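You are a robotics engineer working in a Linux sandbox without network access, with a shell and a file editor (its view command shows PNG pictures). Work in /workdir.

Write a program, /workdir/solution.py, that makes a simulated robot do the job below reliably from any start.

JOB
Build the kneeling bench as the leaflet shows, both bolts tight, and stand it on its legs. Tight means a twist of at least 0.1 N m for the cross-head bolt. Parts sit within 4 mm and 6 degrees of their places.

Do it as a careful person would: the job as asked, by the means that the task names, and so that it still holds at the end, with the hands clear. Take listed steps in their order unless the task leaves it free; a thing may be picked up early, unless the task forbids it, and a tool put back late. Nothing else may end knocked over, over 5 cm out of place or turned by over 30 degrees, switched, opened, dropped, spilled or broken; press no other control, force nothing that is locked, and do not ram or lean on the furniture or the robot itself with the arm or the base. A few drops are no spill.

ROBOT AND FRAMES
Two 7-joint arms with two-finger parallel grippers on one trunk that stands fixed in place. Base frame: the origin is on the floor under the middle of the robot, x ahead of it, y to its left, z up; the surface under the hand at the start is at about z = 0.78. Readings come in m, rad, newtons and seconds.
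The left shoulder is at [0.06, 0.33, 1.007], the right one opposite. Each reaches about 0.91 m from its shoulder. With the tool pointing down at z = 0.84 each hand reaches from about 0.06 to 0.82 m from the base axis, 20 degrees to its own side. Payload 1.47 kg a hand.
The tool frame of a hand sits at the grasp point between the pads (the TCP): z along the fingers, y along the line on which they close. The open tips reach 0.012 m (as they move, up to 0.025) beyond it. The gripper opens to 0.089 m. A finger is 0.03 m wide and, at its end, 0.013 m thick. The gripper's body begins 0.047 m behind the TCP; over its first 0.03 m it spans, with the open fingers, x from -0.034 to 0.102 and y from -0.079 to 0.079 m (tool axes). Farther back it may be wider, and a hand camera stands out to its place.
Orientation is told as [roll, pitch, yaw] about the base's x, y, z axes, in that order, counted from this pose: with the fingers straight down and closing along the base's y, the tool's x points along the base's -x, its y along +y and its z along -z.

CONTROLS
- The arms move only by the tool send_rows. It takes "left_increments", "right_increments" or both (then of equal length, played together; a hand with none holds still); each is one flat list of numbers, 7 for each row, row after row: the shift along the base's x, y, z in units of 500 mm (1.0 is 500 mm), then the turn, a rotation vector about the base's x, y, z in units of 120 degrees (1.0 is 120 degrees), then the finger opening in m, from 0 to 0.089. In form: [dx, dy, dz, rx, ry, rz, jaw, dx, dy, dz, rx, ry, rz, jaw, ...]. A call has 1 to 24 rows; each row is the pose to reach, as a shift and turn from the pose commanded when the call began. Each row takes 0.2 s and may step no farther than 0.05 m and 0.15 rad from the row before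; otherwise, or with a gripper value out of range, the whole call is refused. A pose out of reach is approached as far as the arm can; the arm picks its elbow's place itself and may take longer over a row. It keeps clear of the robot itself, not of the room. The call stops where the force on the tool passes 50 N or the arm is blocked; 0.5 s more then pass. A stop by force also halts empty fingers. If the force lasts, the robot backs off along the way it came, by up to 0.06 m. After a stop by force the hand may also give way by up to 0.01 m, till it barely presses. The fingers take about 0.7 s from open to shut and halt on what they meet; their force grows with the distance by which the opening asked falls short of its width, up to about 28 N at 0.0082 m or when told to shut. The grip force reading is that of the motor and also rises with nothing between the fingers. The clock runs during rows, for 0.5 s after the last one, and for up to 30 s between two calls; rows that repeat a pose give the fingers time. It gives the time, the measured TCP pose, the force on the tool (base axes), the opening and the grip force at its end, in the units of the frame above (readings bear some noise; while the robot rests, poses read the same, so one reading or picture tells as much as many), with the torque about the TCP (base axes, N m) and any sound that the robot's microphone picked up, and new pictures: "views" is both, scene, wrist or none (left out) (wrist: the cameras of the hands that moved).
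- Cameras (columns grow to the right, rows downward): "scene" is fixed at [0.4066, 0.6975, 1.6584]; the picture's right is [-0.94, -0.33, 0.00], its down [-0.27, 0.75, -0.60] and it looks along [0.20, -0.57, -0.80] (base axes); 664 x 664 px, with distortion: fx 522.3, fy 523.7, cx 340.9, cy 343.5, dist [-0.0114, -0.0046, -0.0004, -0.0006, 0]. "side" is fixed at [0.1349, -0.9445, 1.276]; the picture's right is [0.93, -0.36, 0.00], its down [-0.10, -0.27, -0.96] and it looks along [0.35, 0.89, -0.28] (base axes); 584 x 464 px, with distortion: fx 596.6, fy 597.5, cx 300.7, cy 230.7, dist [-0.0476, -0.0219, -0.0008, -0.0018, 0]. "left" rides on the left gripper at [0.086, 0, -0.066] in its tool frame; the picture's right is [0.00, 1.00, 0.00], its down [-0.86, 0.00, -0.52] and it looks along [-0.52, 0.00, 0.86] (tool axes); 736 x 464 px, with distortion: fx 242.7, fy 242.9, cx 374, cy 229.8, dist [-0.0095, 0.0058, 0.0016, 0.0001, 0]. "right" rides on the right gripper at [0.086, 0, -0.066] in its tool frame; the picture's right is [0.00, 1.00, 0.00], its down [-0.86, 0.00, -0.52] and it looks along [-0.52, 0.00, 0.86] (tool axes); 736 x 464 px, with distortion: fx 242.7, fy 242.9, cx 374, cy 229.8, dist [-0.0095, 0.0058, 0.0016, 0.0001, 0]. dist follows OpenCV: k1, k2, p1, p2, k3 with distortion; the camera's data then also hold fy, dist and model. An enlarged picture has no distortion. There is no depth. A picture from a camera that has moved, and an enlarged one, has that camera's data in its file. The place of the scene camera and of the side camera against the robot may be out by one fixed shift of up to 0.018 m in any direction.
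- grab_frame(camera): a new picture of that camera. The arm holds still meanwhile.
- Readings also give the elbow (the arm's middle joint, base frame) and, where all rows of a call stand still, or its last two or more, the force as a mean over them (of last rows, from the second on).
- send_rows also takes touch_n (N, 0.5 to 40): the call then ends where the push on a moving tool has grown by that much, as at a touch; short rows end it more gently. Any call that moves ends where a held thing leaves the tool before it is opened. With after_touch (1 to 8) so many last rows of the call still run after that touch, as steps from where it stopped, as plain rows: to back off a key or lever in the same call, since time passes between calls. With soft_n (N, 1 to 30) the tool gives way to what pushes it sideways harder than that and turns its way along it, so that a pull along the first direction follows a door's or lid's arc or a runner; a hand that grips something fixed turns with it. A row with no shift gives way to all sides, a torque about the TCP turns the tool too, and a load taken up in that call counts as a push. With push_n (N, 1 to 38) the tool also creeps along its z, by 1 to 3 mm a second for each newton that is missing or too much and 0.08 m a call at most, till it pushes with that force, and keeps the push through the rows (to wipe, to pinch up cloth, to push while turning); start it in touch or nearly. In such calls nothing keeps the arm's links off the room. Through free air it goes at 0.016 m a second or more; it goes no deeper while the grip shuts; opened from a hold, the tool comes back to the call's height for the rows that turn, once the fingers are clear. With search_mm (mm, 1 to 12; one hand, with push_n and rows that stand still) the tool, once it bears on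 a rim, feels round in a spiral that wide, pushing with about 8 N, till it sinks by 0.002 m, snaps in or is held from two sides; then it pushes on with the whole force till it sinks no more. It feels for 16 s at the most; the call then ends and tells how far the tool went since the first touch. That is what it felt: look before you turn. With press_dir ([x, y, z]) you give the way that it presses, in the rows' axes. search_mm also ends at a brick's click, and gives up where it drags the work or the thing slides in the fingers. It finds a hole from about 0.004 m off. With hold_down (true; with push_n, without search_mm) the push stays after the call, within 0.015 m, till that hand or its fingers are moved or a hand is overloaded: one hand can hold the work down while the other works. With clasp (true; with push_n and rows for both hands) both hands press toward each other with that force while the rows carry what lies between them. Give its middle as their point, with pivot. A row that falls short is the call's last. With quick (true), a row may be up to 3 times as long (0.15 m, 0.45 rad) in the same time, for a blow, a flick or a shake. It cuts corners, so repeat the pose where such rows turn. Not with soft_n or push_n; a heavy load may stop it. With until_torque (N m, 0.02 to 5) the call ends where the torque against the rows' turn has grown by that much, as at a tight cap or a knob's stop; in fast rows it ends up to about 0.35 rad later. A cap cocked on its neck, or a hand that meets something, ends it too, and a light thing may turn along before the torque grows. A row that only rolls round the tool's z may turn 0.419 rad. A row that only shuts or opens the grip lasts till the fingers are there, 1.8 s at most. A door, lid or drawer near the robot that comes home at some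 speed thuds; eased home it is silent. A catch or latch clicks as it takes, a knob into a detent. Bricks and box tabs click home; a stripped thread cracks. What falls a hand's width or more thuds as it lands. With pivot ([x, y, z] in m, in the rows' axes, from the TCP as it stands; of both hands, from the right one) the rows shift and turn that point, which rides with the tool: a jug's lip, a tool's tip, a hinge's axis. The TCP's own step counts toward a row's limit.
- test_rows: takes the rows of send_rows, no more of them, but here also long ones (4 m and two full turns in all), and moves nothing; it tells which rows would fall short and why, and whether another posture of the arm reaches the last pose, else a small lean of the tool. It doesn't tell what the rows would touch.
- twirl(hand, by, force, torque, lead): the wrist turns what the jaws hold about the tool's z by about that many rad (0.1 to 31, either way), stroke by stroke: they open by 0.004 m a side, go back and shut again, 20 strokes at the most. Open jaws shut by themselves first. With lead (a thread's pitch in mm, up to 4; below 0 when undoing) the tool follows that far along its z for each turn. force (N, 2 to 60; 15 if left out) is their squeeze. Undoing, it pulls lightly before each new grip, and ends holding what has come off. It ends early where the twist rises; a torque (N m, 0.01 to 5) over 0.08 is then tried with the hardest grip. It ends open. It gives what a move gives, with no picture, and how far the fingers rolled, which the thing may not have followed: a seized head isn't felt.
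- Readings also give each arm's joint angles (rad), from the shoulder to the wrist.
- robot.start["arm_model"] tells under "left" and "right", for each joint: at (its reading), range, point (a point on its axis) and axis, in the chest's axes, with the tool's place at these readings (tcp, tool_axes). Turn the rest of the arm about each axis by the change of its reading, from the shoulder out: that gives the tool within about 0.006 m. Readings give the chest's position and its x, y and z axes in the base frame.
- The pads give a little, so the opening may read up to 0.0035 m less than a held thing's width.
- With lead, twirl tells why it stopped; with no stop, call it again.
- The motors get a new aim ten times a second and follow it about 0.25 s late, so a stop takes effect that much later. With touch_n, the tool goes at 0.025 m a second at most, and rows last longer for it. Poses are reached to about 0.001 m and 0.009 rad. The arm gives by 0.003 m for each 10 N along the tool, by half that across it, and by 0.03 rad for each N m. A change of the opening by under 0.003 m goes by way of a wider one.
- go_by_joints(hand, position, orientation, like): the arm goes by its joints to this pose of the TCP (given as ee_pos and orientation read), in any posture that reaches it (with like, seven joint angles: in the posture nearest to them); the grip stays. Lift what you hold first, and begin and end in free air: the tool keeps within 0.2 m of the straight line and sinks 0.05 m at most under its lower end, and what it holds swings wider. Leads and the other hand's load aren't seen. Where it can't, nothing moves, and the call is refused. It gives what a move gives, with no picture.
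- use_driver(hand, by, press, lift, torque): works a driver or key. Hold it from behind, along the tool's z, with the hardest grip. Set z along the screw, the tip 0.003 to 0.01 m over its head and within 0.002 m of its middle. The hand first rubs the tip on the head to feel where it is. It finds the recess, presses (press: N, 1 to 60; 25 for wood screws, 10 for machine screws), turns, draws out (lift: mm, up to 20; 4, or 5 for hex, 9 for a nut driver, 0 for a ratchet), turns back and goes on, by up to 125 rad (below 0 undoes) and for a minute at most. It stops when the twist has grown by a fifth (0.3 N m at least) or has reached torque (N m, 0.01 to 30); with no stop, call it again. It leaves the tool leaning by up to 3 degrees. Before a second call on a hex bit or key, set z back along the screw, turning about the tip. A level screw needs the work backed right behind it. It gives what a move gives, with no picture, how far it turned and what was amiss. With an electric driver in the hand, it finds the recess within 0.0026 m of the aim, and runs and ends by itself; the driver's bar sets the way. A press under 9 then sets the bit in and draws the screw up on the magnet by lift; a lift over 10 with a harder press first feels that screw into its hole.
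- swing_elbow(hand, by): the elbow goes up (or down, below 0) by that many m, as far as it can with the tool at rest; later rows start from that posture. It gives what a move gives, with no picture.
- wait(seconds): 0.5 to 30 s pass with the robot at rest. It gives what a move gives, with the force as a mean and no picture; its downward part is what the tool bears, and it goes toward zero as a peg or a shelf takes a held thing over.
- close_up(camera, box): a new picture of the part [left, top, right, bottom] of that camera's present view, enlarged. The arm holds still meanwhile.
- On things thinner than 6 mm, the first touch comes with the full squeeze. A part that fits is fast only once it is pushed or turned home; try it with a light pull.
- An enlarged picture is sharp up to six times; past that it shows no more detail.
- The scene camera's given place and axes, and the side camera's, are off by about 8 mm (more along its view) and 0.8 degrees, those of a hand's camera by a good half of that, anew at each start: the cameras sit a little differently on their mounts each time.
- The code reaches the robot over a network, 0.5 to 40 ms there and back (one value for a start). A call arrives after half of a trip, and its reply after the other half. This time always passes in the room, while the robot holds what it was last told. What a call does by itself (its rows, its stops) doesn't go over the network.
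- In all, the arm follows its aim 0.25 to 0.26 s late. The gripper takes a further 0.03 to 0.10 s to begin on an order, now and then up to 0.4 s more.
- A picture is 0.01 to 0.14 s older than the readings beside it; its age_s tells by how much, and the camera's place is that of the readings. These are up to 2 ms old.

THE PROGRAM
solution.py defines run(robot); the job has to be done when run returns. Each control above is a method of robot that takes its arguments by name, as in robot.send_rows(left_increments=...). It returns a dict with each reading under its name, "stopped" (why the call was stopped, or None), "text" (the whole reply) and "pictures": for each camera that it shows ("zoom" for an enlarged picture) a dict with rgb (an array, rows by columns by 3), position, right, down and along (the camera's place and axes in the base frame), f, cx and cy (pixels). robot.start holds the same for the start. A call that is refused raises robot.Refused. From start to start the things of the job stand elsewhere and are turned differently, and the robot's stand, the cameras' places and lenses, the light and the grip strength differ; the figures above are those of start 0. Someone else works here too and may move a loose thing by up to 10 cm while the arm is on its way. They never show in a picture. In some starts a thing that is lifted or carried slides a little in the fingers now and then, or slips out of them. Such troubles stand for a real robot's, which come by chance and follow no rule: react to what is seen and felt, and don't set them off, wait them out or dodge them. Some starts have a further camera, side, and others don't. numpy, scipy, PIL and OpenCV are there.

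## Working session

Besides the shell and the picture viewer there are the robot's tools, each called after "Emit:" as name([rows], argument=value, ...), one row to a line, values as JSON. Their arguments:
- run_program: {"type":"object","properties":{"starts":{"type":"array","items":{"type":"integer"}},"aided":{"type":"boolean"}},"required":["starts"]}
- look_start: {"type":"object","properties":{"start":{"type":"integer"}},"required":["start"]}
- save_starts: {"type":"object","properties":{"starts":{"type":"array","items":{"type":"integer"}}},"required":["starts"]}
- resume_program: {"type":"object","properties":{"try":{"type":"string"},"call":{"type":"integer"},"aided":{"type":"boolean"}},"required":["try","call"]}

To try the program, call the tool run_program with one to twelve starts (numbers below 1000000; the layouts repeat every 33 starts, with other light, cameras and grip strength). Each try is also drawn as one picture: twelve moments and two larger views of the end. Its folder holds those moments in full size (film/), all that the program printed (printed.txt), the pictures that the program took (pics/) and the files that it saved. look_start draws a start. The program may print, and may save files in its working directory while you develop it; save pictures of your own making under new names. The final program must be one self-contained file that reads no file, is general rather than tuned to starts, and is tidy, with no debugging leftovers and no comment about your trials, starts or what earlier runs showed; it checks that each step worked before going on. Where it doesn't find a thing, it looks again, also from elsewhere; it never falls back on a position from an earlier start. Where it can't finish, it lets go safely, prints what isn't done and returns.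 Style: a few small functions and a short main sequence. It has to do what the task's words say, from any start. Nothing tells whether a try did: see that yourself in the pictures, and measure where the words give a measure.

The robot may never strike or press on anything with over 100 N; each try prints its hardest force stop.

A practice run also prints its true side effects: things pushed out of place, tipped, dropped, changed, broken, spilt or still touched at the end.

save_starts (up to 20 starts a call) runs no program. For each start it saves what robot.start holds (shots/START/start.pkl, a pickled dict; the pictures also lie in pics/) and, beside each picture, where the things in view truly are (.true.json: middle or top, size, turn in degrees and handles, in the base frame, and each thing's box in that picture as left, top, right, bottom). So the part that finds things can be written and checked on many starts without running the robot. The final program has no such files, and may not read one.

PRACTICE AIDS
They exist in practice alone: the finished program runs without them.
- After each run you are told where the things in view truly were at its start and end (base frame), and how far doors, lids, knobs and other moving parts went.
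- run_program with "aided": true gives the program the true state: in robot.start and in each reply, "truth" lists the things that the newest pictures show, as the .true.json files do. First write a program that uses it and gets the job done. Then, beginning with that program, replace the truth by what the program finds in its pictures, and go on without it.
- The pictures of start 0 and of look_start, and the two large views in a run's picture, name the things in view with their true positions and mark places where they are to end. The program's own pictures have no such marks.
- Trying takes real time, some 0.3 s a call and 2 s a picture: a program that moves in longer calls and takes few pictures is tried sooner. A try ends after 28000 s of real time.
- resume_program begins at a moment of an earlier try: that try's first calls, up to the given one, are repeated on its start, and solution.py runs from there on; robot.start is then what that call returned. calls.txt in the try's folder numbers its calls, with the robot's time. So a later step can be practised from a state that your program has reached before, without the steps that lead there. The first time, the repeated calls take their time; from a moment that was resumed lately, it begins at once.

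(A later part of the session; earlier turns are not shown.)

```bash
cd /workdir && ls && wc -l src/*.py && cat build.sh && cat solution.py && cat src/a_geometry.py src/b_parts.py
```

```text
__pycache__
build.sh
core.py
exp_tight.py
fake.py
hooks.py
lay.py
mont.py
old
pics
recs.py
runs
shots
solution.py
spy.py
src
start0
stubs.py
sub.py
t_a.py
t_conf.py
t_d2.py
t_drv.py
t_h2.py
t_hd.py
t_hd2.py
t_hd3.py
t_head.py
t_held.py
t_leg.py
t_pres.py
t_q.py
t_s3.py
t_seat2.py
t_survey.py
t_x.py
watch.py
x0.npy
  133 src/a_geometry.py
  145 src/b_parts.py
  258 src/c_robot.py
  130 src/d_plan.py
  190 src/e_fit.py
  275 src/f_sight.py
  453 src/g_steps.py
   72 src/h_main.py
 1656 total
#!/bin/bash
cat /workdir/src/*.py > /workdir/core.py
import sys; sys.path.insert(0,'/workdir')
import hooks
hooks.use_quick_start(); hooks.with_strokes()
from spy import run
"""Builds the kneeling bench (legs, locking bar, two bolts) and stands it on its legs."""
import contextlib
import copy
import functools
import itertools
from collections import namedtuple

import cv2
import numpy as np
from scipy import ndimage
from scipy.optimize import least_squares
from scipy.spatial import ConvexHull
from scipy.spatial.transform import Rotation

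TABLE = 0.78
X, Y, UP = np.eye(3)


class Trouble(Exception):
    """A step did not work out."""


# ---------------------------------------------------------------- geometry (m, rad)

def first(items):
    return items[0]


def turn(vector):
    return Rotation.from_rotvec(vector).as_matrix()


def turn_vector(matrix):
    return Rotation.from_matrix(matrix).as_rotvec()


def length(vectors):
    return np.sqrt(np.square(vectors).sum(-1))


def unit(vectors):
    return vectors / np.maximum(length(vectors), 1e-12)[..., None]


def cross(a, b):
    return a[..., [1, 2, 0]] * b[..., [2, 0, 1]] - a[..., [2, 0, 1]] * b[..., [1, 2, 0]]


def wrap(angle):
    return (angle + np.pi) % (2 * np.pi) - np.pi


def heading(vector):
    return np.arctan2(vector[1], vector[0])


def at_height(point, z):
    return np.array([point[0], point[1], z])


class Pose:
    """A rigid frame; pose @ pose chains frames and pose @ points maps points out of it."""

    def __init__(self, p=(0, 0, 0), R=np.eye(3)):
        self.p, self.R = np.array(p, float), np.array(R, float)

    def __matmul__(self, other):
        if isinstance(other, Pose):
            return Pose(self @ other.p, self.R @ other.R)
        return np.asarray(other, float) @ self.R.T + self.p

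    def __add__(self, shift):
        return Pose(self.p + shift, self.R)

    x = property(lambda self: self.R[:, 0])
    y = property(lambda self: self.R[:, 1])
    z = property(lambda self: self.R[:, 2])
    inv = property(lambda self: Pose(-self.p @ self.R, self.R.T))

    def at_height(self, z):
        return Pose(at_height(self.p, z), self.R)

    def turned(self, vector, pivot):
        R = turn(vector)
        return Pose(pivot + R @ (self.p - pivot), R @ self.R)

    def near(self, other, tolerance):
        return length(self.p - other.p) < tolerance and length(turn_vector(self.R @ other.R.T)) < 6 * tolerance


def flat(point=(0, 0, 0), yaw=0.0):
    return Pose(point, turn(UP * yaw))


def glide(start, goal, speed, spin=0.0, pivot=None):
    """Poses, one a row, from start to goal; spin is the part of the turn made about the vertical."""
    swing = turn_vector(goal.R @ (turn(UP * spin) @ start.R).T)
    arm = np.zeros(3) if pivot is None else start.inv @ pivot
    shift, angle = goal @ arm - start @ arm, abs(spin) + length(swing)
    rows = max((length(shift) + angle * length(arm)) / (0.2 * speed), angle / min(0.13, speed), 1e-3)
    steps = np.ones(int(np.ceil(rows)))
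    if len(steps) > 2:
        steps = np.r_[0.4, steps, 0.4]
    parts = np.cumsum(steps)[:, None] / steps.sum()
    turns = turn(parts * swing) @ turn(parts * UP * spin) @ start.R
    return [Pose(start @ arm + part * shift - R @ arm, R) for part, R in zip(parts, turns)]


def box(*limits):
    """A box as its middle and three half edges, from its limits (or half sizes) along x, y and z."""
    limits = np.array([limit if np.ndim(limit) else (-limit, limit) for limit in limits], float)
    return np.vstack([limits.mean(1), np.diag(np.abs(limits[:, 1] - limits[:, 0]) / 2)])


def placed(boxes, pose):
    boxes = np.reshape(boxes, (-1, 4, 3)) @ pose.R.T
    boxes[:, 0] += pose.p
    return boxes


def gaps(movers, obstacles):
    """For each obstacle box, how far it is at least from the nearest moving box (at most 0.05)."""
    apart = movers[:, None, 0] - obstacles[None, :, 0]
    spans = np.abs(movers[:, 1:]).sum(1)[:, None] + np.abs(obstacles[:, 1:]).sum(1)[None]
    i, j = np.nonzero((np.abs(apart) - spans).max(2) < 0.05)
    edges = np.concatenate([movers[i, 1:], obstacles[j, 1:]], 1)
    across = cross(edges[:, :3, None], edges[:, None, 3:]).reshape(-1, 9, 3)
    axes = unit(np.concatenate([edges, across + 1e-9 * edges[:, :1]], 1))
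    between = np.abs(axes @ apart[i, j, :, None])[..., 0] - np.abs(axes @ edges.transpose(0, 2, 1)).sum(2)
    result = np.full(len(obstacles), 0.05)
    np.minimum.at(result, j, between.max(1))
    return result


# ---------------------------------------------------------------- the things of the job

def edges(corners, rounding, spacing):
    """Points along the edges of a convex body less its rounding, each with its tangent and its faces' normals."""
    corners = np.array(corners, float)
    hull, rows = ConvexHull(corners - rounding * np.sign(corners - corners.mean(0))), []
    for (i, k), j in np.ndenumerate(hull.neighbors):
        normals = hull.equations[[i, j], :3]
        a, b = hull.points[np.delete(hull.simplices[i], k)]
        if i < j and normals[0] @ normals[1] < 0.999:
            count = int(np.ceil(np.sqrt(length(b - a) / spacing)))
            rows += [[a + (b - a) * (n + 0.5) / count, unit(b - a), *normals] for n in range(count)]
    return np.array(rows)


def corners_of(boxes):
    boxes = np.reshape(boxes, (-1, 4, 3))
    return (boxes[:, :1] + np.array(list(itertools.product((-1, 1), repeat=3))) @ boxes[:, 1:]).reshape(-1, 3)


def rod(*rings, without=0):
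    """The edges of a round body through rings of some radius and height, without its top (1) or bottom (-1)."""
    angles = np.linspace(0, 2 * np.pi, 16, endpoint=False)
    rows = edges([(r * np.cos(a), r * np.sin(a), z) for a in angles for r, z in rings], 0, 0.001)
    return rows[(without * rows[:, 2:, 2]).max(1) < 0.99]


def rims(hollow, *frames):
    """The edges round a hollow's top, for each frame that has one in its x-y plane: points, tangents and normals."""
    rows = hollow[(hollow[:, 2, 2] > 0.99) != (hollow[:, 3, 2] > 0.99)]
    rows[:, 2:] = UP
    return np.concatenate([placed(rows, frame) for frame in frames])


def pit(half_x, half_y):
    return edges(corners_of(box(half_x, half_y, (-0.01, 0))), 0, 0.001)


# The seat's frame lies on its upturned face, x to the robot's left and y toward the robot.
SEAT_TOP, LEG_FOOT, DRIVER_TIP = TABLE + 0.02, TABLE + 0.014, TABLE + 0.006
SLOT_DEPTH, LEG_FACE = 0.012, 0.009
SLOTS = np.array([[-0.16, 0, -SLOT_DEPTH], [0.16, 0, -SLOT_DEPTH]])
INSERTS = np.array([[-0.085, 0, 0], [0.085, 0, 0]])
BAR_HOLES = INSERTS + UP * 0.009
MORTISE, BAR_RESTS = 0.020, 0.019
BOLT_LOOSE, BOLT_TIGHT = 0.0375, 0.032

# boxes: for keeping clear; turns: like poses about z; lead: the point that enters an opening first;
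# slip: how far it may move in the fingers (across, down, in pitch); rests: the ways it may lie about;
# nests: the poses that it can keep in the bench, in the seat's frame.
Kind = namedtuple("Kind", "name boxes looks turns lead slip rests nests", defaults=(None, 1, (0, 0, 0), None, (), ()))
# tone: weights for the logarithms of red, green and blue that give a high sum on the thing and a low one on the table.
Looks = namedtuple("Looks", "edges rounding tone marks least", defaults=(np.zeros((0, 4, 3)), 0.3))
CHERRY, RED, YELLOW, GREEN, STEEL, DARK = np.float32([(16, -24, 8), (2, -2, 0), (-3, 6, -3), (-4, 4, 0), (-4, 0, 4), (-3, -3, -3)])

SEAT_BOX, BAR_BOX, POWER_BOX = box(0.21, 0.08, (-0.02, 0)), box(0.183, 0.018, 0.009), box(0.021, 0.021, (0.111, 0.22))
LEG_CORNERS = [(x, y, z) for x in (-0.009, 0.009) for y, z in ((-0.065, 0), (0.065, 0), (0.065, 0.156), (-0.065, 0.174))]
BAR_CORNERS = corners_of([box(0.171, 0.018, 0.009), box(0.183, 0.015, 0.006)])
SLOT_RIMS = rims(pit(0.0095, 0.0655), *(Pose(at_height(slot, 0)) for slot in SLOTS))
MORTISE_RIMS = rims(pit(0.01, 0.019), *(Pose([side * LEG_FACE, 0, 0.032], turn(side * Y * np.pi / 2)) for side in (-1, 1)))
HOLE_RIMS = rims(rod((0.0033, -0.01), (0.0033, 0)), *map(Pose, BAR_HOLES))
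BOLT_EDGES = np.concatenate([rod((0.0046, 0), (0.0054, -0.001), (0.0054, -0.004)),
                             rod((0.0029, -0.012), (0.0029, -0.0375), (0.0015, -0.039), without=1)])
HANDLE_EDGES = np.concatenate([rod((0.0115, 0.09), (0.0115, 0.1), without=1),
                               rod((0.0108, 0.106), (0.0135, 0.13), (0.0145, 0.168), (0.013, 0.183), (0.009, 0.189), without=-1)])
# Places of the bar's middle along the seat: its nose meets the first leg, the first push ends, it meets the second.
FIRST_LEG, THROUGH, SECOND_LEG = -0.352, -0.135, -0.032
ON_SIDE, STANDING = np.radians(95.9), np.radians(172.1)
PROFILE = np.array([(0, y, z) for y, z in ((0.08, 0), (-0.08, 0), (0.08, -0.02), (-0.08, -0.02),
                                           (0.065, 0.144), (-0.065, 0.162))])


def rolled(angle, clear=0.0):
    """The seat's frame with the bench rolled toward the robot by an angle, centred over a place on the table."""
    R = turn(-angle * X)
    outline = PROFILE @ R.T
    return Pose([0, -(outline[:, 1].min() + outline[:, 1].max()) / 2, clear - outline[:, 2].min()], R)


def in_mortise(end, along):
    """The bar's pose on the seat with its middle so far along, coming from one end (-1 or 1)."""
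    return flat([-end * along, 0, MORTISE], 0 if end < 0 else np.pi)


def bar_rests(end, along):
    """The bar's pose once it is let go: level in both legs, else with its longer end hanging down."""
    pose, inside = in_mortise(end, along) + UP * (BAR_RESTS - MORTISE), along - FIRST_LEG - 2 * LEG_FACE
    if along < -0.169:
        return pose.turned(pose.y * -min(0.11, 0.03 / (0.366 - inside)), np.array([end * (0.16 + LEG_FACE), 0, 0.01]))
    return pose.turned(pose.y * 0.01 / inside * (along < SECOND_LEG), np.array([end * (0.16 - LEG_FACE), 0, 0.01]))


def lying(*ways):
    """Poses on the table and on the seat, for each height above them and turn about y."""
    return tuple(Pose(UP * (level + height), turn(Y * angle)) for height, angle in ways for level in (TABLE, SEAT_TOP))


SEAT = Kind("seat", [SEAT_BOX], Looks(edges(corners_of(SEAT_BOX), 0.003, 0.0005), 0.003, CHERRY, SLOT_RIMS),
            2, rests=tuple(rolled(angle) + UP * TABLE for angle in (0, ON_SIDE, STANDING)))
LEG = Kind("leg", [box(0.009, 0.065, (0, 0.174))], Looks(edges(LEG_CORNERS, 0.0015, 0.0003), 0.0015, CHERRY, MORTISE_RIMS),
           1, (0, 0.065, 0), (0.008, 0.03, 0.07), lying((0, 0), (0.009, np.pi / 2), (0.009, -np.pi / 2)),
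           [pose for slot in SLOTS for pose in (Pose(slot), Pose(slot + UP * SLOT_DEPTH), *(
               Pose(slot).turned(side * 0.092 * X, slot - side * Y * 0.065) for side in (-1, 1)))])
BAR = Kind("locking bar", [BAR_BOX], Looks(edges(BAR_CORNERS, 0.001, 0.0005), 0.001, CHERRY, HOLE_RIMS),
           2, (0.183, 0, 0), (0.006, 0.008, 0.15), lying((0.009, 0)),
           [bar_rests(end, along) for end in (-1, 1) for along in np.arange(-0.336, 0.005, 0.012)])
BOLT = Kind("bolt", [box(0.0045, 0.0045, (-0.039, 0))], Looks(BOLT_EDGES, 0, STEEL),
            24, (0, 0, -0.039), (0.0004, 0.005, 0.25), lying((0.039, 0), (0.0056, 1.5)),
            [Pose(insert + UP * height) for insert in INSERTS for height in (BOLT_LOOSE, 0.05, 0.067)])
DRIVER = Kind("driver", [box(0.0125, 0.0125, (0.09, 0.19))], Looks(HANDLE_EDGES, 0, YELLOW),
              24, (0, 0, 0), (0.001, 0.02, 0.15), lying((0.011, 1.53)))
SHAFT = Kind("shaft", [box(0.003, 0.003, (0, 0.09))], Looks(rod((0.0006, 0), (0.0028, 0.01), (0.0028, 0.025), without=1), 0, DARK))
POWER_DRIVER = Kind("electric driver", [POWER_BOX, box(0.013, 0.013, (0, 0.111))],
                    Looks(edges(corners_of(POWER_BOX), 0.006, 0.0003), 0.0057, RED), 4)
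TOOL_BLOCK = Kind("tool block", [box(0.095, 0.035, (0, 0.07))])
HOLDER = Kind("leg holder", [box(0.095, 0.08, (0, 0.03))])
MAT = Kind("mat", [box(0.305, 0.09, (0, 0.125))],
           Looks(edges(corners_of(box(0.305, 0.085, (0.03, 0.05))), 0, 0.002), 0, GREEN, least=0.15), 2)
TABLE_TOP = Kind("table", [box(1.5, 1.5, (-0.1, 0))])


class Part:
    """A thing on the table, or one that rides on a carrier: a hand or the seat."""

    def __init__(self, kind, pose):
        self.kind, self.lost = kind, False
        self.put(pose)

    def put(self, pose, carrier=None):
        self.carrier, self.local = carrier, carrier.pose.inv @ pose if carrier else pose

    pose = property(lambda self: self.carrier.pose @ self.local if self.carrier else self.local)
    boxes = property(lambda self: placed(self.kind.boxes, self.pose))
    middle = property(lambda self: self.boxes[0, 0])
    size = property(lambda self: length(self.kind.boxes[0][1:]).max())
    fitted = property(lambda self: isinstance(self.carrier, Part))

    def goes_with(self, thing):
        return thing is self or thing is self.carrier or (isinstance(self.carrier, Part) and self.carrier.goes_with(thing))

    def alike(self, pose):
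        """The poses in which the part looks and fits the same as in this one."""
        return [pose @ flat(yaw=2 * np.pi * k / self.kind.turns) for k in range(self.kind.turns)]
```

```bash
cd /workdir && cat src/c_robot.py src/d_plan.py
```

```text
# ---------------------------------------------------------------- the robot
# Tool axes: z along the fingers, y along their closing, x toward the hand's camera.

DOWNWARD = np.diag([-1.0, 1.0, -1.0])
MOUNT = np.array([0.0864, 0.0, -0.0661])
SHOULDERS = {"left": np.array([0.06, 0.33, 1.007]), "right": np.array([0.06, -0.33, 1.007])}
UPPER_ARM, FOREARM, WRIST_LENGTH, WRIST_OFFSET = 0.298, 0.351, 0.247, 0.076
TRUNK = np.array([box((-0.1, 0.17), (side * 0.22, side * 0.44), (0.7, 1.35)) for side in (-1, 1)])
OPEN, FINGERTIP, FINGER_HALF = 0.089, 0.0245, 0.016
WANTED_STOPS = {"touch_n": "as much as was asked", "until_torque": "torque"}


def tool_down(point, yaw, lean=0.0):
    """Fingers down with the camera toward yaw; lean tips the fingers toward the camera's side."""
    return Pose(point, turn(UP * (yaw + np.pi)) @ DOWNWARD @ turn(Y * lean))


def tool_yaw(pose):
    """The camera's side of the tool, once the tool is swung straight down."""
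    swing = unit(cross(pose.z, -UP)) * np.arccos(np.clip(-pose.z[2], -1, 1))
    return heading(turn(swing) @ pose.x)


def way_up(tool):
    """The direction nearest to straight up in which fingers slide along what lies between them."""
    return unit(UP - tool.y[2] * tool.y)


@functools.lru_cache
def gripper_boxes(jaw):
    boxes = [box(0.036, 0.054, (-0.155, -0.0505)), box((-0.062, -0.035), 0.019, (-0.125, -0.083)),
             box((0.035, 0.113), 0.02, (-0.135, -0.066)), box(0.046, 0.046, (-0.3, -0.155))]
    for thick, along in ((0.013, (-0.015, FINGERTIP)), (0.026, (-0.035, -0.015)), (0.038, (-0.09, -0.033))):
        boxes += [box(FINGER_HALF, (side * jaw / 2, side * (jaw / 2 + thick)), along) for side in (-1, 1)]
    return np.array(boxes)


class View:
    """A picture and its camera."""

    def __init__(self, picture, shift=np.zeros(3), fix=np.zeros(6), in_front=np.zeros((0, 4, 3))):
        self.rgb, self.in_front = picture["rgb"], in_front
        axes = np.array([picture["right"], picture["down"], picture["along"]]).T
        self.mounted = Pose(picture["position"] - shift, Rotation.from_matrix(axes).as_matrix())
        self.f = np.array([picture["f"], picture.get("fy", picture["f"])])
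        self.centre = np.array([picture["cx"], picture["cy"]])
        self.dist = picture.get("dist", np.zeros(5))
        self.size = np.array(self.rgb.shape[1::-1])
        self.adjust(fix)

    def adjust(self, fix):
        self.camera = self.mounted @ Pose(fix[:3], turn(fix[3:]))

    def pixels(self, points):
        local = (np.asarray(points) - self.camera.p) @ self.camera.R
        n = np.clip(local[..., :2] / np.maximum(local[..., 2:], 1e-6), -2.5, 2.5)
        k1, k2, p1, p2, k3 = self.dist
        a, b = n[..., 0], n[..., 1]
        r2 = np.minimum(a * a + b * b, 4.0)
        skew = np.stack([2 * p1 * a * b + p2 * (r2 + 2 * a * a), p1 * (r2 + 2 * b * b) + 2 * p2 * a * b], -1)
        return (n * (1 + r2 * (k1 + r2 * (k2 + r2 * k3)))[..., None] + skew) * self.f + self.centre

    def colours(self):
        return np.log(cv2.GaussianBlur(self.rgb.astype(np.float32), (0, 0), 0.7) + 6)

    def table_tone(self, tone):
        """A tone's value on the table, which is the least red of the woods in the picture."""
        colours = self.colours[::4, ::4].reshape(-1, 3)
        steps = -np.diff(colours)
        wood = colours[np.all((steps > 0.15) & (steps < 0.9), axis=1)] if steps.max() > 0.15 else colours
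        return np.median(wood[wood @ CHERRY <= np.median(wood @ CHERRY)] @ tone)

    def shows(self, points, blockers):
        """Which points lie in the picture, hidden neither by the gripper nor by other boxes."""
        boxes, pixels = np.concatenate([self.in_front, blockers]), self.pixels(points)
        axes = boxes[:, 1:] / np.square(boxes[:, 1:]).sum(2, keepdims=True)
        start = np.einsum("bij,bj->bi", axes, self.camera.p - boxes[:, 0])
        step = np.tensordot(points - self.camera.p, axes, (-1, 2)) + 1e-12
        enter, leave = ((-np.sign(step) - start) / step).max(-1), ((np.sign(step) - start) / step).min(-1)
        hidden = ((enter < leave) & (enter < 0.995) & (enter > 0.02)).any(-1)
        return ~hidden & np.all((pixels >= 3) & (pixels < self.size - 4), axis=-1)

    def sample(self, image, points, outside=np.nan):
        """The image's values at a two-dimensional array of points in the room."""
        grid = self.pixels(points).astype(np.float32)
        return cv2.remap(image, grid[..., 0], grid[..., 1], cv2.INTER_LINEAR,
                         borderMode=cv2.BORDER_CONSTANT, borderValue=(outside,) * 3)


class Hand:
    """One arm with its gripper and camera."""

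    def __init__(self, rig, side):
        self.rig, self.side, self.shoulder = rig, side, SHOULDERS[side]
        self.sign = 1 if side == "left" else -1
        self.jaw = self.wide = min(self.opening, OPEN)
        self.fix, self.shifts = np.zeros(6), []
        self.lens = View(rig.reading["pictures"][side])
        self.mount = Pose(MOUNT, self.pose.R.T @ self.lens.camera.R)

    def read(self, name):
        return np.array(self.rig.reading[f"{self.side}_{name}"])

    opening = property(lambda self: float(self.read("opening")))
    other = property(lambda self: next(hand for hand in self.rig.hands if hand is not self))
    held = property(lambda self: next((part for part in self.rig.parts if part.carrier is self), None))

    @property
    def pose(self):
        return Pose(self.read("ee_pos"), Rotation.from_euler("xyz", self.read("orientation")).as_matrix() @ DOWNWARD)

    @property
    def rest(self):
        """A pose beside the work, and no farther out than need be."""
        out = np.clip(0.6 + self.sign * self.rig.front.p[1], 0.42, 0.55)
        return tool_down([0.3, self.sign * out, 1.15], self.sign * 1.0)

    def wrist(self, pose):
        """The wrist joint's place, counted from the shoulder."""
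        arm = pose.p - WRIST_LENGTH * pose.z - self.shoulder
        return arm - WRIST_OFFSET * unit(arm - (arm @ pose.z) * pose.z)

    def roll(self, pose):
        """About the last joint's angle at a pose: 0 with the camera on the far side."""
        return wrap(tool_yaw(pose) - heading(self.wrist(pose)))

    def spare_reach(self, pose):
        """How far the wrist is from the nearer of its outer and inner limits."""
        distance = length(self.wrist(pose))
        return min(UPPER_ARM + FOREARM - distance, distance - 0.14)

    def drawn_in(self, pose, spare=0.02):
        """The pose, brought level toward the shoulder until it is in reach."""
        while length(self.wrist(pose)) > UPPER_ARM + FOREARM - spare and length(self.wrist(pose)[:2]) > 0.1:
            pose = pose + -0.005 * unit(at_height(self.wrist(pose), 0))
        return pose

    def boxes(self, pose, jaw):
        """The room that the gripper and the forearm take up, with the elbow only half raised."""
        wrist = self.wrist(pose)
        along = (UPPER_ARM ** 2 - FOREARM ** 2 + wrist @ wrist) / (2 * length(wrist))
        elbow = along * unit(wrist) + UP * 0.5 * np.sqrt(max(UPPER_ARM ** 2 - along ** 2, 0))
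        half, side = (wrist - elbow) / 2, unit(cross(wrist - elbow, UP + 1e-6))
        forearm = [self.shoulder + elbow + half, half, 0.045 * side, 0.045 * cross(unit(half), side)]
        return np.concatenate([placed(gripper_boxes(jaw), pose), [forearm]])

    def obstacles(self, without):
        """All things but those that go with this hand or a part, and the other arm if a load keeps it in place."""
        arm = [self.other.boxes(self.other.pose, self.other.opening)] if self.other.held not in (None, without) else []
        return np.concatenate([self.rig.boxes(without), *arm])

    def spin_to(self, goal):
        """The turn about the vertical to a goal that stays within the last joint's range."""
        joint = self.sign * self.read("joint angles")[6]
        roll = joint + wrap(self.roll(self.pose) - joint)
        return self.roll(goal) - roll + wrap(heading(self.wrist(goal)) - heading(self.wrist(self.pose)))

    def rows(self, poses):
        now = self.pose
        return {f"{self.side}_increments": [
            float(value) for pose in poses for value in
            (*(pose.p - now.p) / 0.5, *turn_vector(pose.R @ now.R.T) / np.radians(120), self.jaw)]}

    def follow(self, poses, **options):
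        """Play the poses; true if a touch or twist that was asked for ended them. Any other stop is trouble."""
        while poses:
            lead_in = glide(self.pose, poses[0], 0.245)[:-1]
            poses = lead_in + poses
            count = min(24, len(poses))
            reply = self.rig.call("send_rows", **self.rows(poses[:count]), **options)
            stopped = reply["stopped"]
            if stopped and any(option in options and words in stopped for option, words in WANTED_STOPS.items()):
                return True
            if "out of reach" in reply["text"]:
                count = max((k + 1 for k in range(len(lead_in), count) if self.pose.near(poses[k], 0.008)), default=0)
            if stopped or not count:
                raise Trouble(f"the {self.side} arm stopped: {stopped or 'out of reach'}")
            poses = poses[count:]
        return False

    def move(self, goal, speed=0.1, pivot=None, **options):
        return self.follow(glide(self.pose, goal, speed, pivot=pivot), **options)

    def shift(self, offset, speed=0.1, **options):
        return self.move(self.pose + offset, speed, **options)

    def settle(self, goal, point=None):
        """Go to a nearby pose, then shift until the tool, or a point that goes with it, is where it should be."""
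        arm = np.zeros(3) if point is None else goal.inv @ point
        if not self.pose.near(goal, 0.0012):
            self.move(goal, 0.06)
        error = goal @ arm - self.pose @ arm
        if np.abs(error).max() > 0.0006:
            self.shift(0.9 * error)

    def raise_elbow(self):
        line, elbow = unit(self.wrist(self.pose)), self.read("elbow") - self.shoulder
        aside = elbow - (elbow @ line) * line
        highest = length(aside) * length(line[:2])
        if aside[2] < 0.85 * highest - 0.01:
            self.rig.call("swing_elbow", hand=self.side, by=float(0.97 * highest - aside[2]))

    def grip(self, jaw):
        self.jaw = jaw
        self.follow([self.pose])

    def look(self, points=None, margin=0.0):
        """A picture from this hand, enlarged round the points if there are any."""
        if points is None:
            picture = self.rig.robot.grab_frame(camera=self.side)["pictures"][self.side]
        else:
            self.lens.camera, size = self.pose @ self.mount, self.lens.size
            pixels = self.lens.pixels(np.atleast_2d(points))
            pad = margin * self.lens.f[0] / length(np.atleast_2d(points) - self.lens.camera.p)[:, None]
            low, high = (pixels - pad).min(0), (pixels + pad).max(0)
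            half = np.clip(((high - low) / size).max(), 1 / 6, 0.98) * size / 2
            middle = np.clip((low + high) / 2, half, size - half)
            corners = [int(value) for value in (*(middle - half), *(middle + half))]
            picture = self.rig.robot.close_up(camera=self.side, box=corners)["pictures"]["zoom"]
        self.shifts.append(picture["position"] - self.pose @ MOUNT)
        return View(picture, np.median(self.shifts[-15:], axis=0), self.fix, self.boxes(self.pose, self.opening))


class Rig:
    """The robot with its latest readings, and the things that it knows of."""

    def __init__(self, robot):
        self.robot, self.reading = robot, robot.start
        self.hands = [Hand(self, side) for side in SHOULDERS]
        self.parts = [Part(TABLE_TOP, flat(UP * TABLE))]
        self.front, self.driver_home, self.tight = flat([0.42, 0, SEAT_TOP], np.pi / 2), None, []

    seat = property(lambda self: self.one(SEAT))

    def call(self, name, **arguments):
        self.reading = getattr(self.robot, name)(**arguments)
        return self.reading

    def all(self, kind):
        return [part for part in self.parts if part.kind is kind]

    def one(self, kind):
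        return self.all(kind)[0]

    def fitted(self, kind):
        return [part for part in self.all(kind) if part.fitted]

    def boxes(self, without=None):
        """The boxes of all things but those that go with a hand or part."""
        return np.concatenate([part.boxes for part in self.parts if not (without and part.goes_with(without))])

    def riders(self, carrier):
        """The boxes of all that goes with a hand or part, in its own frame."""
        boxes = [part.boxes for part in self.parts if part.goes_with(carrier)]
        return placed(np.concatenate(boxes or [np.zeros((0, 4, 3))]), carrier.pose.inv)


# ---------------------------------------------------------------- choosing grips and ways

TRAVEL, CARRY = 1.05, TABLE + 0.04
Grip = namedtuple("Grip", "pose cost width jaw")
Plan = namedtuple("Plan", "cost hand grip ways")


def pinch(point, yaw, lean, width, jaw, aside=0.0, frame=Pose()):
    """A grip whose lowest fingertip corner is level with a point that lies aside in the pads."""
    tool = tool_down((0, 0, 0), yaw, lean)
    rise = FINGER_HALF * abs(np.sin(lean)) + aside * np.sin(lean)
    return Grip(frame @ (tool + (point + UP * rise - tool @ [aside, 0, FINGERTIP])), 8 * lean ** 2, width, jaw)


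def strain(hand, poses, jaw, obstacles):
    """How awkward some poses are for a hand; infinite if one is out of reach or touches something."""
    reach = np.array([hand.spare_reach(pose) for pose in poses])
    roll = np.abs([hand.roll(pose) for pose in poses])
    if reach.min() < 0.005 or roll.max() > 2.7:
        return np.inf
    free = gaps(np.concatenate([hand.boxes(pose, jaw) for pose in poses]), obstacles)
    if free.min() < 0.0015:
        return np.inf
    return (0.02 / reach.min()) ** 2 + (roll.max() / 2.3) ** 4 + np.sum((0.008 / free) ** 2)


def best_ways(hand, part, grip, stations, budget=np.inf):
    """One way (a list of the part's poses) from each station, such that a grip suits them all; after their cost."""
    others, chains = hand.obstacles(part), [(0.0, [], None)]
    for station in stations:
        longer = []
        for way in station:
            poses = [pose @ grip.pose for pose in way]
            own = 0 if poses[0].near(hand.pose, 1e-6) else strain(hand, poses, grip.jaw, others)
            yaw = hand.roll(poses[0]) + heading(hand.wrist(poses[0]))
            longer.append(min(((cost + own + (0.1 * (yaw - last) ** 2 if ways else 0), ways + [way], yaw)
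                               for cost, ways, last in chains), key=first))
        chains = [chain for chain in longer if chain[0] < budget]
        if not chains:
            return np.inf, None
    return min(chains, key=first)[:2]


def choose(rig, part, grips, rise, *stations, source=None):
    """The hand and grip that serve best to take a part and then at all stations, each of which offers several ways."""
    hands, starts = rig.hands, upright_ways(part, source or part.pose, rise)
    if part.carrier and not source:
        starts = starts[:1]
        if not part.fitted:
            hands, starts = [part.carrier], [[part.pose]]
            grips = [Grip(part.local.inv, 0, part.carrier.opening, part.carrier.wide)]
    best = Plan(np.inf, None, None, None)
    for grip, hand in itertools.product(sorted(grips, key=lambda grip: grip.cost), hands):
        if grip.cost < best.cost:
            extra, ways = best_ways(hand, part, grip, (starts, *stations), best.cost - grip.cost)
            if ways:
                best = Plan(grip.cost + extra, hand, grip, ways)
    return best


def upright_ways(part, pose, rise):
    return [[alike, alike + UP * rise / 2, alike + UP * rise] for alike in part.alike(pose)]


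def crowding(rig, part, pose):
    """How close a part would come to other things in a pose; infinite if it would touch them."""
    free = gaps(placed(part.kind.boxes, pose), rig.boxes(part))
    return np.sum((0.01 / free) ** 2) if free.min() > 0.005 else np.inf


def detours():
    """Ways round things, cheapest first: extra height, a midpoint's shift, the turn's share on reaching and leaving it."""
    sides = [np.zeros(3)] + [far * flat(yaw=k * np.pi / 4).x for far in (0.08, 0.16, 0.26, 0.36) for k in range(8)]
    shares = {(0.5, 0.5): 0, (0, 0): 0.03, (1, 1): 0.03, (0, 1): 0.08}
    options = itertools.product((0, 0.015, 0.035, 0.06, 0.1, 0.14, 0.175, 0.23), sides, shares)
    return sorted(options, key=lambda option: 2.5 * option[0] + length(option[1]) + shares[option[2]])


def route(hand, goal):
    """Poses that take a hand to a goal, in reach and clear of all things, with its load over the table."""
    rig, start = hand.rig, hand.pose
    load, obstacles = rig.riders(hand), hand.obstacles(hand)

    def room(pose):
        carried = placed(load, pose)
        free = gaps(np.concatenate([hand.boxes(pose, hand.jaw), carried]), obstacles)
        if not len(load):
            return free
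        return np.r_[free, gaps(carried, TRUNK), 0.07 - (rig.front.inv @ carried[0, 0])[1]]

    if len(load):
        hanging = placed(load, start)
        floor = CARRY + start.p[2] - (hanging[:, 0, 2] - np.abs(hanging[:, 1:, 2]).sum(1)).min()
    else:
        floor = TRAVEL if length((goal.p - start.p)[:2]) > 0.12 else max(start.p[2], goal.p[2])
    at_ends = np.minimum(room(start), room(goal)) - 0.002
    spin, speed = hand.spin_to(goal), 0.12 if len(load) else 0.22
    swing = turn_vector(goal.R @ (turn(UP * spin) @ start.R).T)
    for margin, (rise, side, shares) in itertools.product((0.018, 0.008), detours()):
        over, onto = (hand.drawn_in(end.at_height(max(end.p[2], floor + rise)), 0.004) for end in (start, goal))
        middle = [hand.drawn_in(Pose((over.p + onto.p) / 2 + side, turn(share * swing) @ turn(UP * share * spin) @ start.R))
                  for share in shares]
        stops, spins = [start, over, *middle, onto, goal], spin * np.diff([0, 0, *shares, 1, 1])
        poses = [pose for a, b, part in zip(stops, stops[1:], spins) if not a.near(b, 1e-4)
                 for pose in glide(a, b, speed, part)]
        mixed = [pose for k in (3, 1, 5, 0, 2, 4) for pose in poses[k::6]]
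        if all(hand.spare_reach(pose) > 0 and np.all(room(pose) >= np.minimum(margin, at_ends)) for pose in mixed):
            return poses
    raise Trouble(f"no free way for the {hand.side} hand")


def fly(hand, goal):
    """Follow a route in stretches with the elbow up, where it is clear of the table and close to the body."""
    poses = route(hand, goal)
    summit = len(poses) - np.argmax([round(pose.p[2], 3) for pose in poses[::-1]] or [0])
    stops = sorted({*np.linspace(0, summit, summit // 11 + 2).astype(int), len(poses)})
    for start, end in zip(stops, stops[1:]):
        hand.raise_elbow()
        hand.follow(poses[start:end])


def park(hand):
    if not hand.held and not hand.pose.near(hand.rest, 0.03):
        fly(hand, hand.rest)


def travel(hand, goal):
    park(hand.other)
    fly(hand, goal)
```

```bash
cd /workdir && cat src/e_fit.py
```

```text
# ---------------------------------------------------------------- fitting a thing's outline to pictures

BY_CHANCE, SURE = 0.25, 0.45


def silhouette(view, part, motion, blockers):
    """The visible points of a part's outline and marks once it is moved, with the directions that lead out."""
    looks, pose = part.kind.looks, motion @ part.pose
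    points, tangents, *faces = placed(looks.edges, pose).transpose(1, 0, 2)
    rays = unit(points - view.camera.p)
    outward = unit(cross(tangents, rays))
    outward *= np.sign((outward * (faces[0] + faces[1])).sum(1))[:, None]
    keep = (faces[0] * rays).sum(1) * (faces[1] * rays).sum(1) < 0
    points, outward = (points + looks.rounding * outward)[keep], outward[keep]
    marks, tangents, normals, _ = placed(looks.marks, pose).transpose(1, 0, 2)
    rays = unit(marks - view.camera.p)
    keep = (normals * rays).sum(1) < -0.2
    points, outward = np.r_[points, marks[keep]], np.r_[outward, unit(cross(tangents, rays))[keep]]
    keep = view.shows(points, blockers)
    return points[keep], outward[keep]


def edge_profiles(view, points, outward, reach, tone):
    """How much each place on lines across the outline looks like an edge (of a tone, if given); with the steps."""
    steps = np.maximum(reach / 44, 0.6 * length(points - view.camera.p) / view.f[0])
    lines = points[:, None] + (steps[:, None] * np.arange(-48, 49))[..., None] * outward[:, None]
    colours = np.exp(view.sample(view.colours, lines))
    drop = np.nan_to_num(ndimage.correlate1d(colours, [0.2, 0.4, 0.4, 0, -0.4, -0.4, -0.2], axis=1)
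                         / ndimage.correlate1d(colours, np.ones(17) / 17, axis=1))
    contrast = length(drop) / 0.2
    if tone is None:
        return contrast / (0.6 + contrast) * np.square(contrast / (ndimage.maximum_filter1d(contrast, 7) + 1e-9)), steps
    return 0.6 * (drop @ tone) / (1 + np.abs(drop @ tone)) + 0.4 * contrast / (1 + contrast), steps


@functools.lru_cache
def trial_moves(count):
    """Trial weights for so many motions: none, each motion by itself, and a fixed scatter of mixtures."""
    single = (np.linspace(-1, 1, 16)[:, None, None] * np.eye(count)).reshape(-1, count)
    scatter = np.random.default_rng(0).uniform(-1, 1, (400 * count, count))
    return np.concatenate([np.zeros((1, count)), single, scatter, scatter[::3] / 2])


def fit(rig, views, parts, motions, pivot, rounds=9, toned=False):
    """Move parts together until their outlines lie on edges in the pictures; gives motion, match and points seen.

    Each row of motions is the farthest shift and turn (about a pivot) to try in one direction."""
    motion, trials = Pose(), trial_moves(len(motions))
    for scale in 0.62 ** np.arange(rounds):
        score, count = np.zeros(len(trials)), 0
        for view, part in itertools.product(views, parts):
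            others = [placed(other.boxes, motion) if other in parts else other.boxes
                      for other in rig.parts[1:] if other is not part]
            points, outward = silhouette(view, part, motion, np.concatenate(others + [np.zeros((0, 4, 3))]))
            if len(points):
                slopes = scale * np.c_[outward, cross(points - motion @ pivot, outward)] @ motions.T
                tone = part.kind.looks.tone if toned else None
                table, steps = edge_profiles(view, points, outward, np.abs(slopes).sum(1), tone)
                slack = np.median(np.maximum(np.abs(slopes).sum(1) / 7, 0.0004) / steps)
                table = ndimage.gaussian_filter1d(ndimage.maximum_filter1d(table, 1 + 2 * int(slack)), 0.3 + slack / 2)
                places = (trials @ (slopes / steps[:, None]).T + 48 + 97 * np.arange(len(points))).astype(np.float32)
                whole, table = places.astype(int), table.ravel()
                score += (table[whole] + (places - whole) * (table[whole + 1] - table[whole])).sum(1)
                count += len(points)
        best = np.argmax(score - 0.002 * count * scale * length(trials))
        step = scale * trials[best] @ motions
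        motion = motion.turned(step[3:], motion @ pivot) + step[:3]
    return motion, score[best] / (count + 10), count


def shifts(*vectors):
    return np.c_[vectors, np.zeros((len(vectors), 3))]


def turns(*vectors):
    return np.c_[np.zeros((len(vectors), 3)), vectors]


def level_motions(reach, spin):
    return np.r_[shifts(X * reach, Y * reach), turns(UP * spin)]


def all_motions(reach, swing):
    return np.r_[shifts(*np.eye(3) * reach), turns(*np.eye(3) * swing)]


def grid(frame, half, step):
    """Points on a frame's x-y plane, with rows along x."""
    xs, ys = (np.arange(-round(h / step), round(h / step) + 1) * step for h in np.broadcast_to(half, 2))
    return frame.p + xs[:, None, None] * frame.x + ys[None, :, None] * frame.y


def edge_field(views, points, tone, blockers):
    """What the views show on a level grid: the tone, its fall and the contrast's axis (as complex numbers)."""
    field, seen = np.zeros((3, *points.shape[:2]), np.complex64), 1
    for view in views:
        colours = view.sample(view.colours, points)
        shown = view.shows(points[::3, ::3], blockers).repeat(3, 0).repeat(3, 1)
        colours[~shown[:len(points), :points.shape[1]]] = np.nan
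        falls = np.gradient(cv2.GaussianBlur(colours, (5, 5), 0.9), axis=(0, 1))
        fall = -3 * np.nan_to_num(falls[0] + 1j * falls[1])
        toned, contrast = fall @ tone, np.square(fall / 0.2).sum(2)
        excess = np.nan_to_num(colours @ tone - view.table_tone(tone))
        field += [np.clip(np.minimum(excess - 0.5, 8 - excess), 0, 1),
                  0.6 * toned / (1 + np.abs(toned)), 0.4 * contrast / (1 + np.abs(contrast))]
        seen = seen + ~np.isnan(colours[..., 0])
    return field / seen


def top_rim(part):
    """The height of the rim of a part's top face, and as complex numbers its points and their ways outward."""
    points, tangents, *faces = placed(part.kind.looks.edges, part.pose).transpose(1, 0, 2)
    keep = (faces[0][:, 2] > 0.3) != (faces[1][:, 2] > 0.3)
    outward = unit(cross(tangents, UP))
    outward *= np.sign((outward * (faces[0] + faces[1])).sum(1))[:, None]
    places = points + part.kind.looks.rounding * outward - part.middle
    return points[keep, 2].mean(), places[keep] @ [1, 1j, 0], outward[keep] @ [1, 1j, 0]


def guesses(rig, views, part, area, half, count):
    """The likeliest poses for a part, shifted and turned about the vertical within an area."""
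    height, rim, outward = top_rim(part)
    step = np.clip(min(np.abs(rim).max() / 6, np.abs(rim).min() / 2), 0.0015, 0.004)
    pad = int(np.abs(rim).max() / step) + 5
    points = grid(area.at_height(height), np.add(half, pad * step), step)
    field = edge_field(views, points, part.kind.looks.tone, rig.boxes(part)[1:])
    field = ndimage.gaussian_filter(np.array([field[0].real, *field[1:].real, *field[1:].imag]), (0, 0.8, 0.8))
    points, best, best_yaw = points[pad:-pad, pad:-pad], -1.0, 0.0

    def shifted(layers, place):
        i, j = (pad + round(value / step) for value in (place.real, place.imag))
        return layers[..., i:i + points.shape[0], j:j + points.shape[1]]

    for yaw in np.arange(-np.pi / 2, np.pi / 2, 1.5 / (pad - 2)) if np.ptp(np.abs(rim)) > step else [0]:
        spin, score = np.exp(1j * (yaw - heading(area.x))), 0
        for way in np.unique(np.round(outward, 1)):
            ways = np.array([way * spin, (way * spin) ** 2])
            response = np.tensordot(np.float32([*ways.real, *ways.imag]), field[1:], 1)
            score = score + sum(shifted(response, place * spin) for place in rim[np.round(outward, 1) == way])
        inside, outside = (np.mean([shifted(field[0], place * spin) for place in places[::3]], axis=0)
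                           for places in (0.6 * rim, rim + 3 * step * outward))
        score *= np.maximum(inside - 0.7 * outside, 0)
        best, best_yaw = np.maximum(best, score), np.where(score > best, yaw, best_yaw)
    peaks = np.argwhere(best == ndimage.maximum_filter(best, 7))
    peaks = sorted(map(tuple, peaks), key=lambda peak: -best[peak])[:count]
    return [(best[peak] / len(rim), part.pose.turned(UP * best_yaw[peak], part.middle) + at_height(points[peak] - part.middle, 0))
            for peak in peaks]


def with_riders(rig, part):
    return [part] + [other for other in rig.parts if other.carrier is part and other.kind is not SHAFT]


def refit(rig, views, part, motions, rounds=9, toned=False):
    """Fit a part, with all that rides on it, and leave it there; gives the match."""
    motion, match, _ = fit(rig, views, with_riders(rig, part), motions, part.middle, rounds, toned)
    part.put(motion @ part.pose, part.carrier)
    return match


def likeliest(rig, views, part, starts, pivot=None):
    """Fit a part from several starts (a pose, motions and a handicap) and leave it in the best; gives match and number."""
    fits = []
    for number, (pose, motions, handicap) in enumerate(starts):
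        part.put(pose, part.carrier)
        motion, match, count = fit(rig, views, with_riders(rig, part), motions, part.middle if pivot is None else pivot,
                                   toned=part.kind is DRIVER)
        fits.append(((match - handicap - BY_CHANCE) * np.sqrt(count), match, number, motion @ pose))
    _, match, number, pose = max(fits, key=first)
    part.put(pose, part.carrier)
    return match, number


def search(rig, views, part, rests, area, half):
    """Put a part where the views show it best, resting in one of some ways within an area; true if it is there."""
    found = [(0.0, part.pose)]
    others = np.concatenate([other.boxes for other in rig.parts if other.kind.looks and not other.goes_with(part)]
                            + [np.zeros((0, 4, 3))])
    for rest in rests:
        part.put(rest)
        for score, guess in guesses(rig, views, part, area, half, 5):
            for yaw in (0, np.pi) if part.kind.turns % 2 or abs(rest.z[2]) < 0.5 else (0,):
                part.put(guess.turned(UP * yaw, guess @ part.kind.boxes[0][0]))
                match = refit(rig, views, part, level_motions(0.01, 0.012 / part.size), 5, toned=True)
                if np.all(gaps(part.boxes, others) > -0.006):
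                    found.append((match * np.cbrt(score), part.pose))
    part.put(max(found, key=first)[1])
    match = refit(rig, views, part, level_motions(0.005, 0.008 / part.size), toned=True)
    return len(found) > 1 and match > part.kind.looks.least
```

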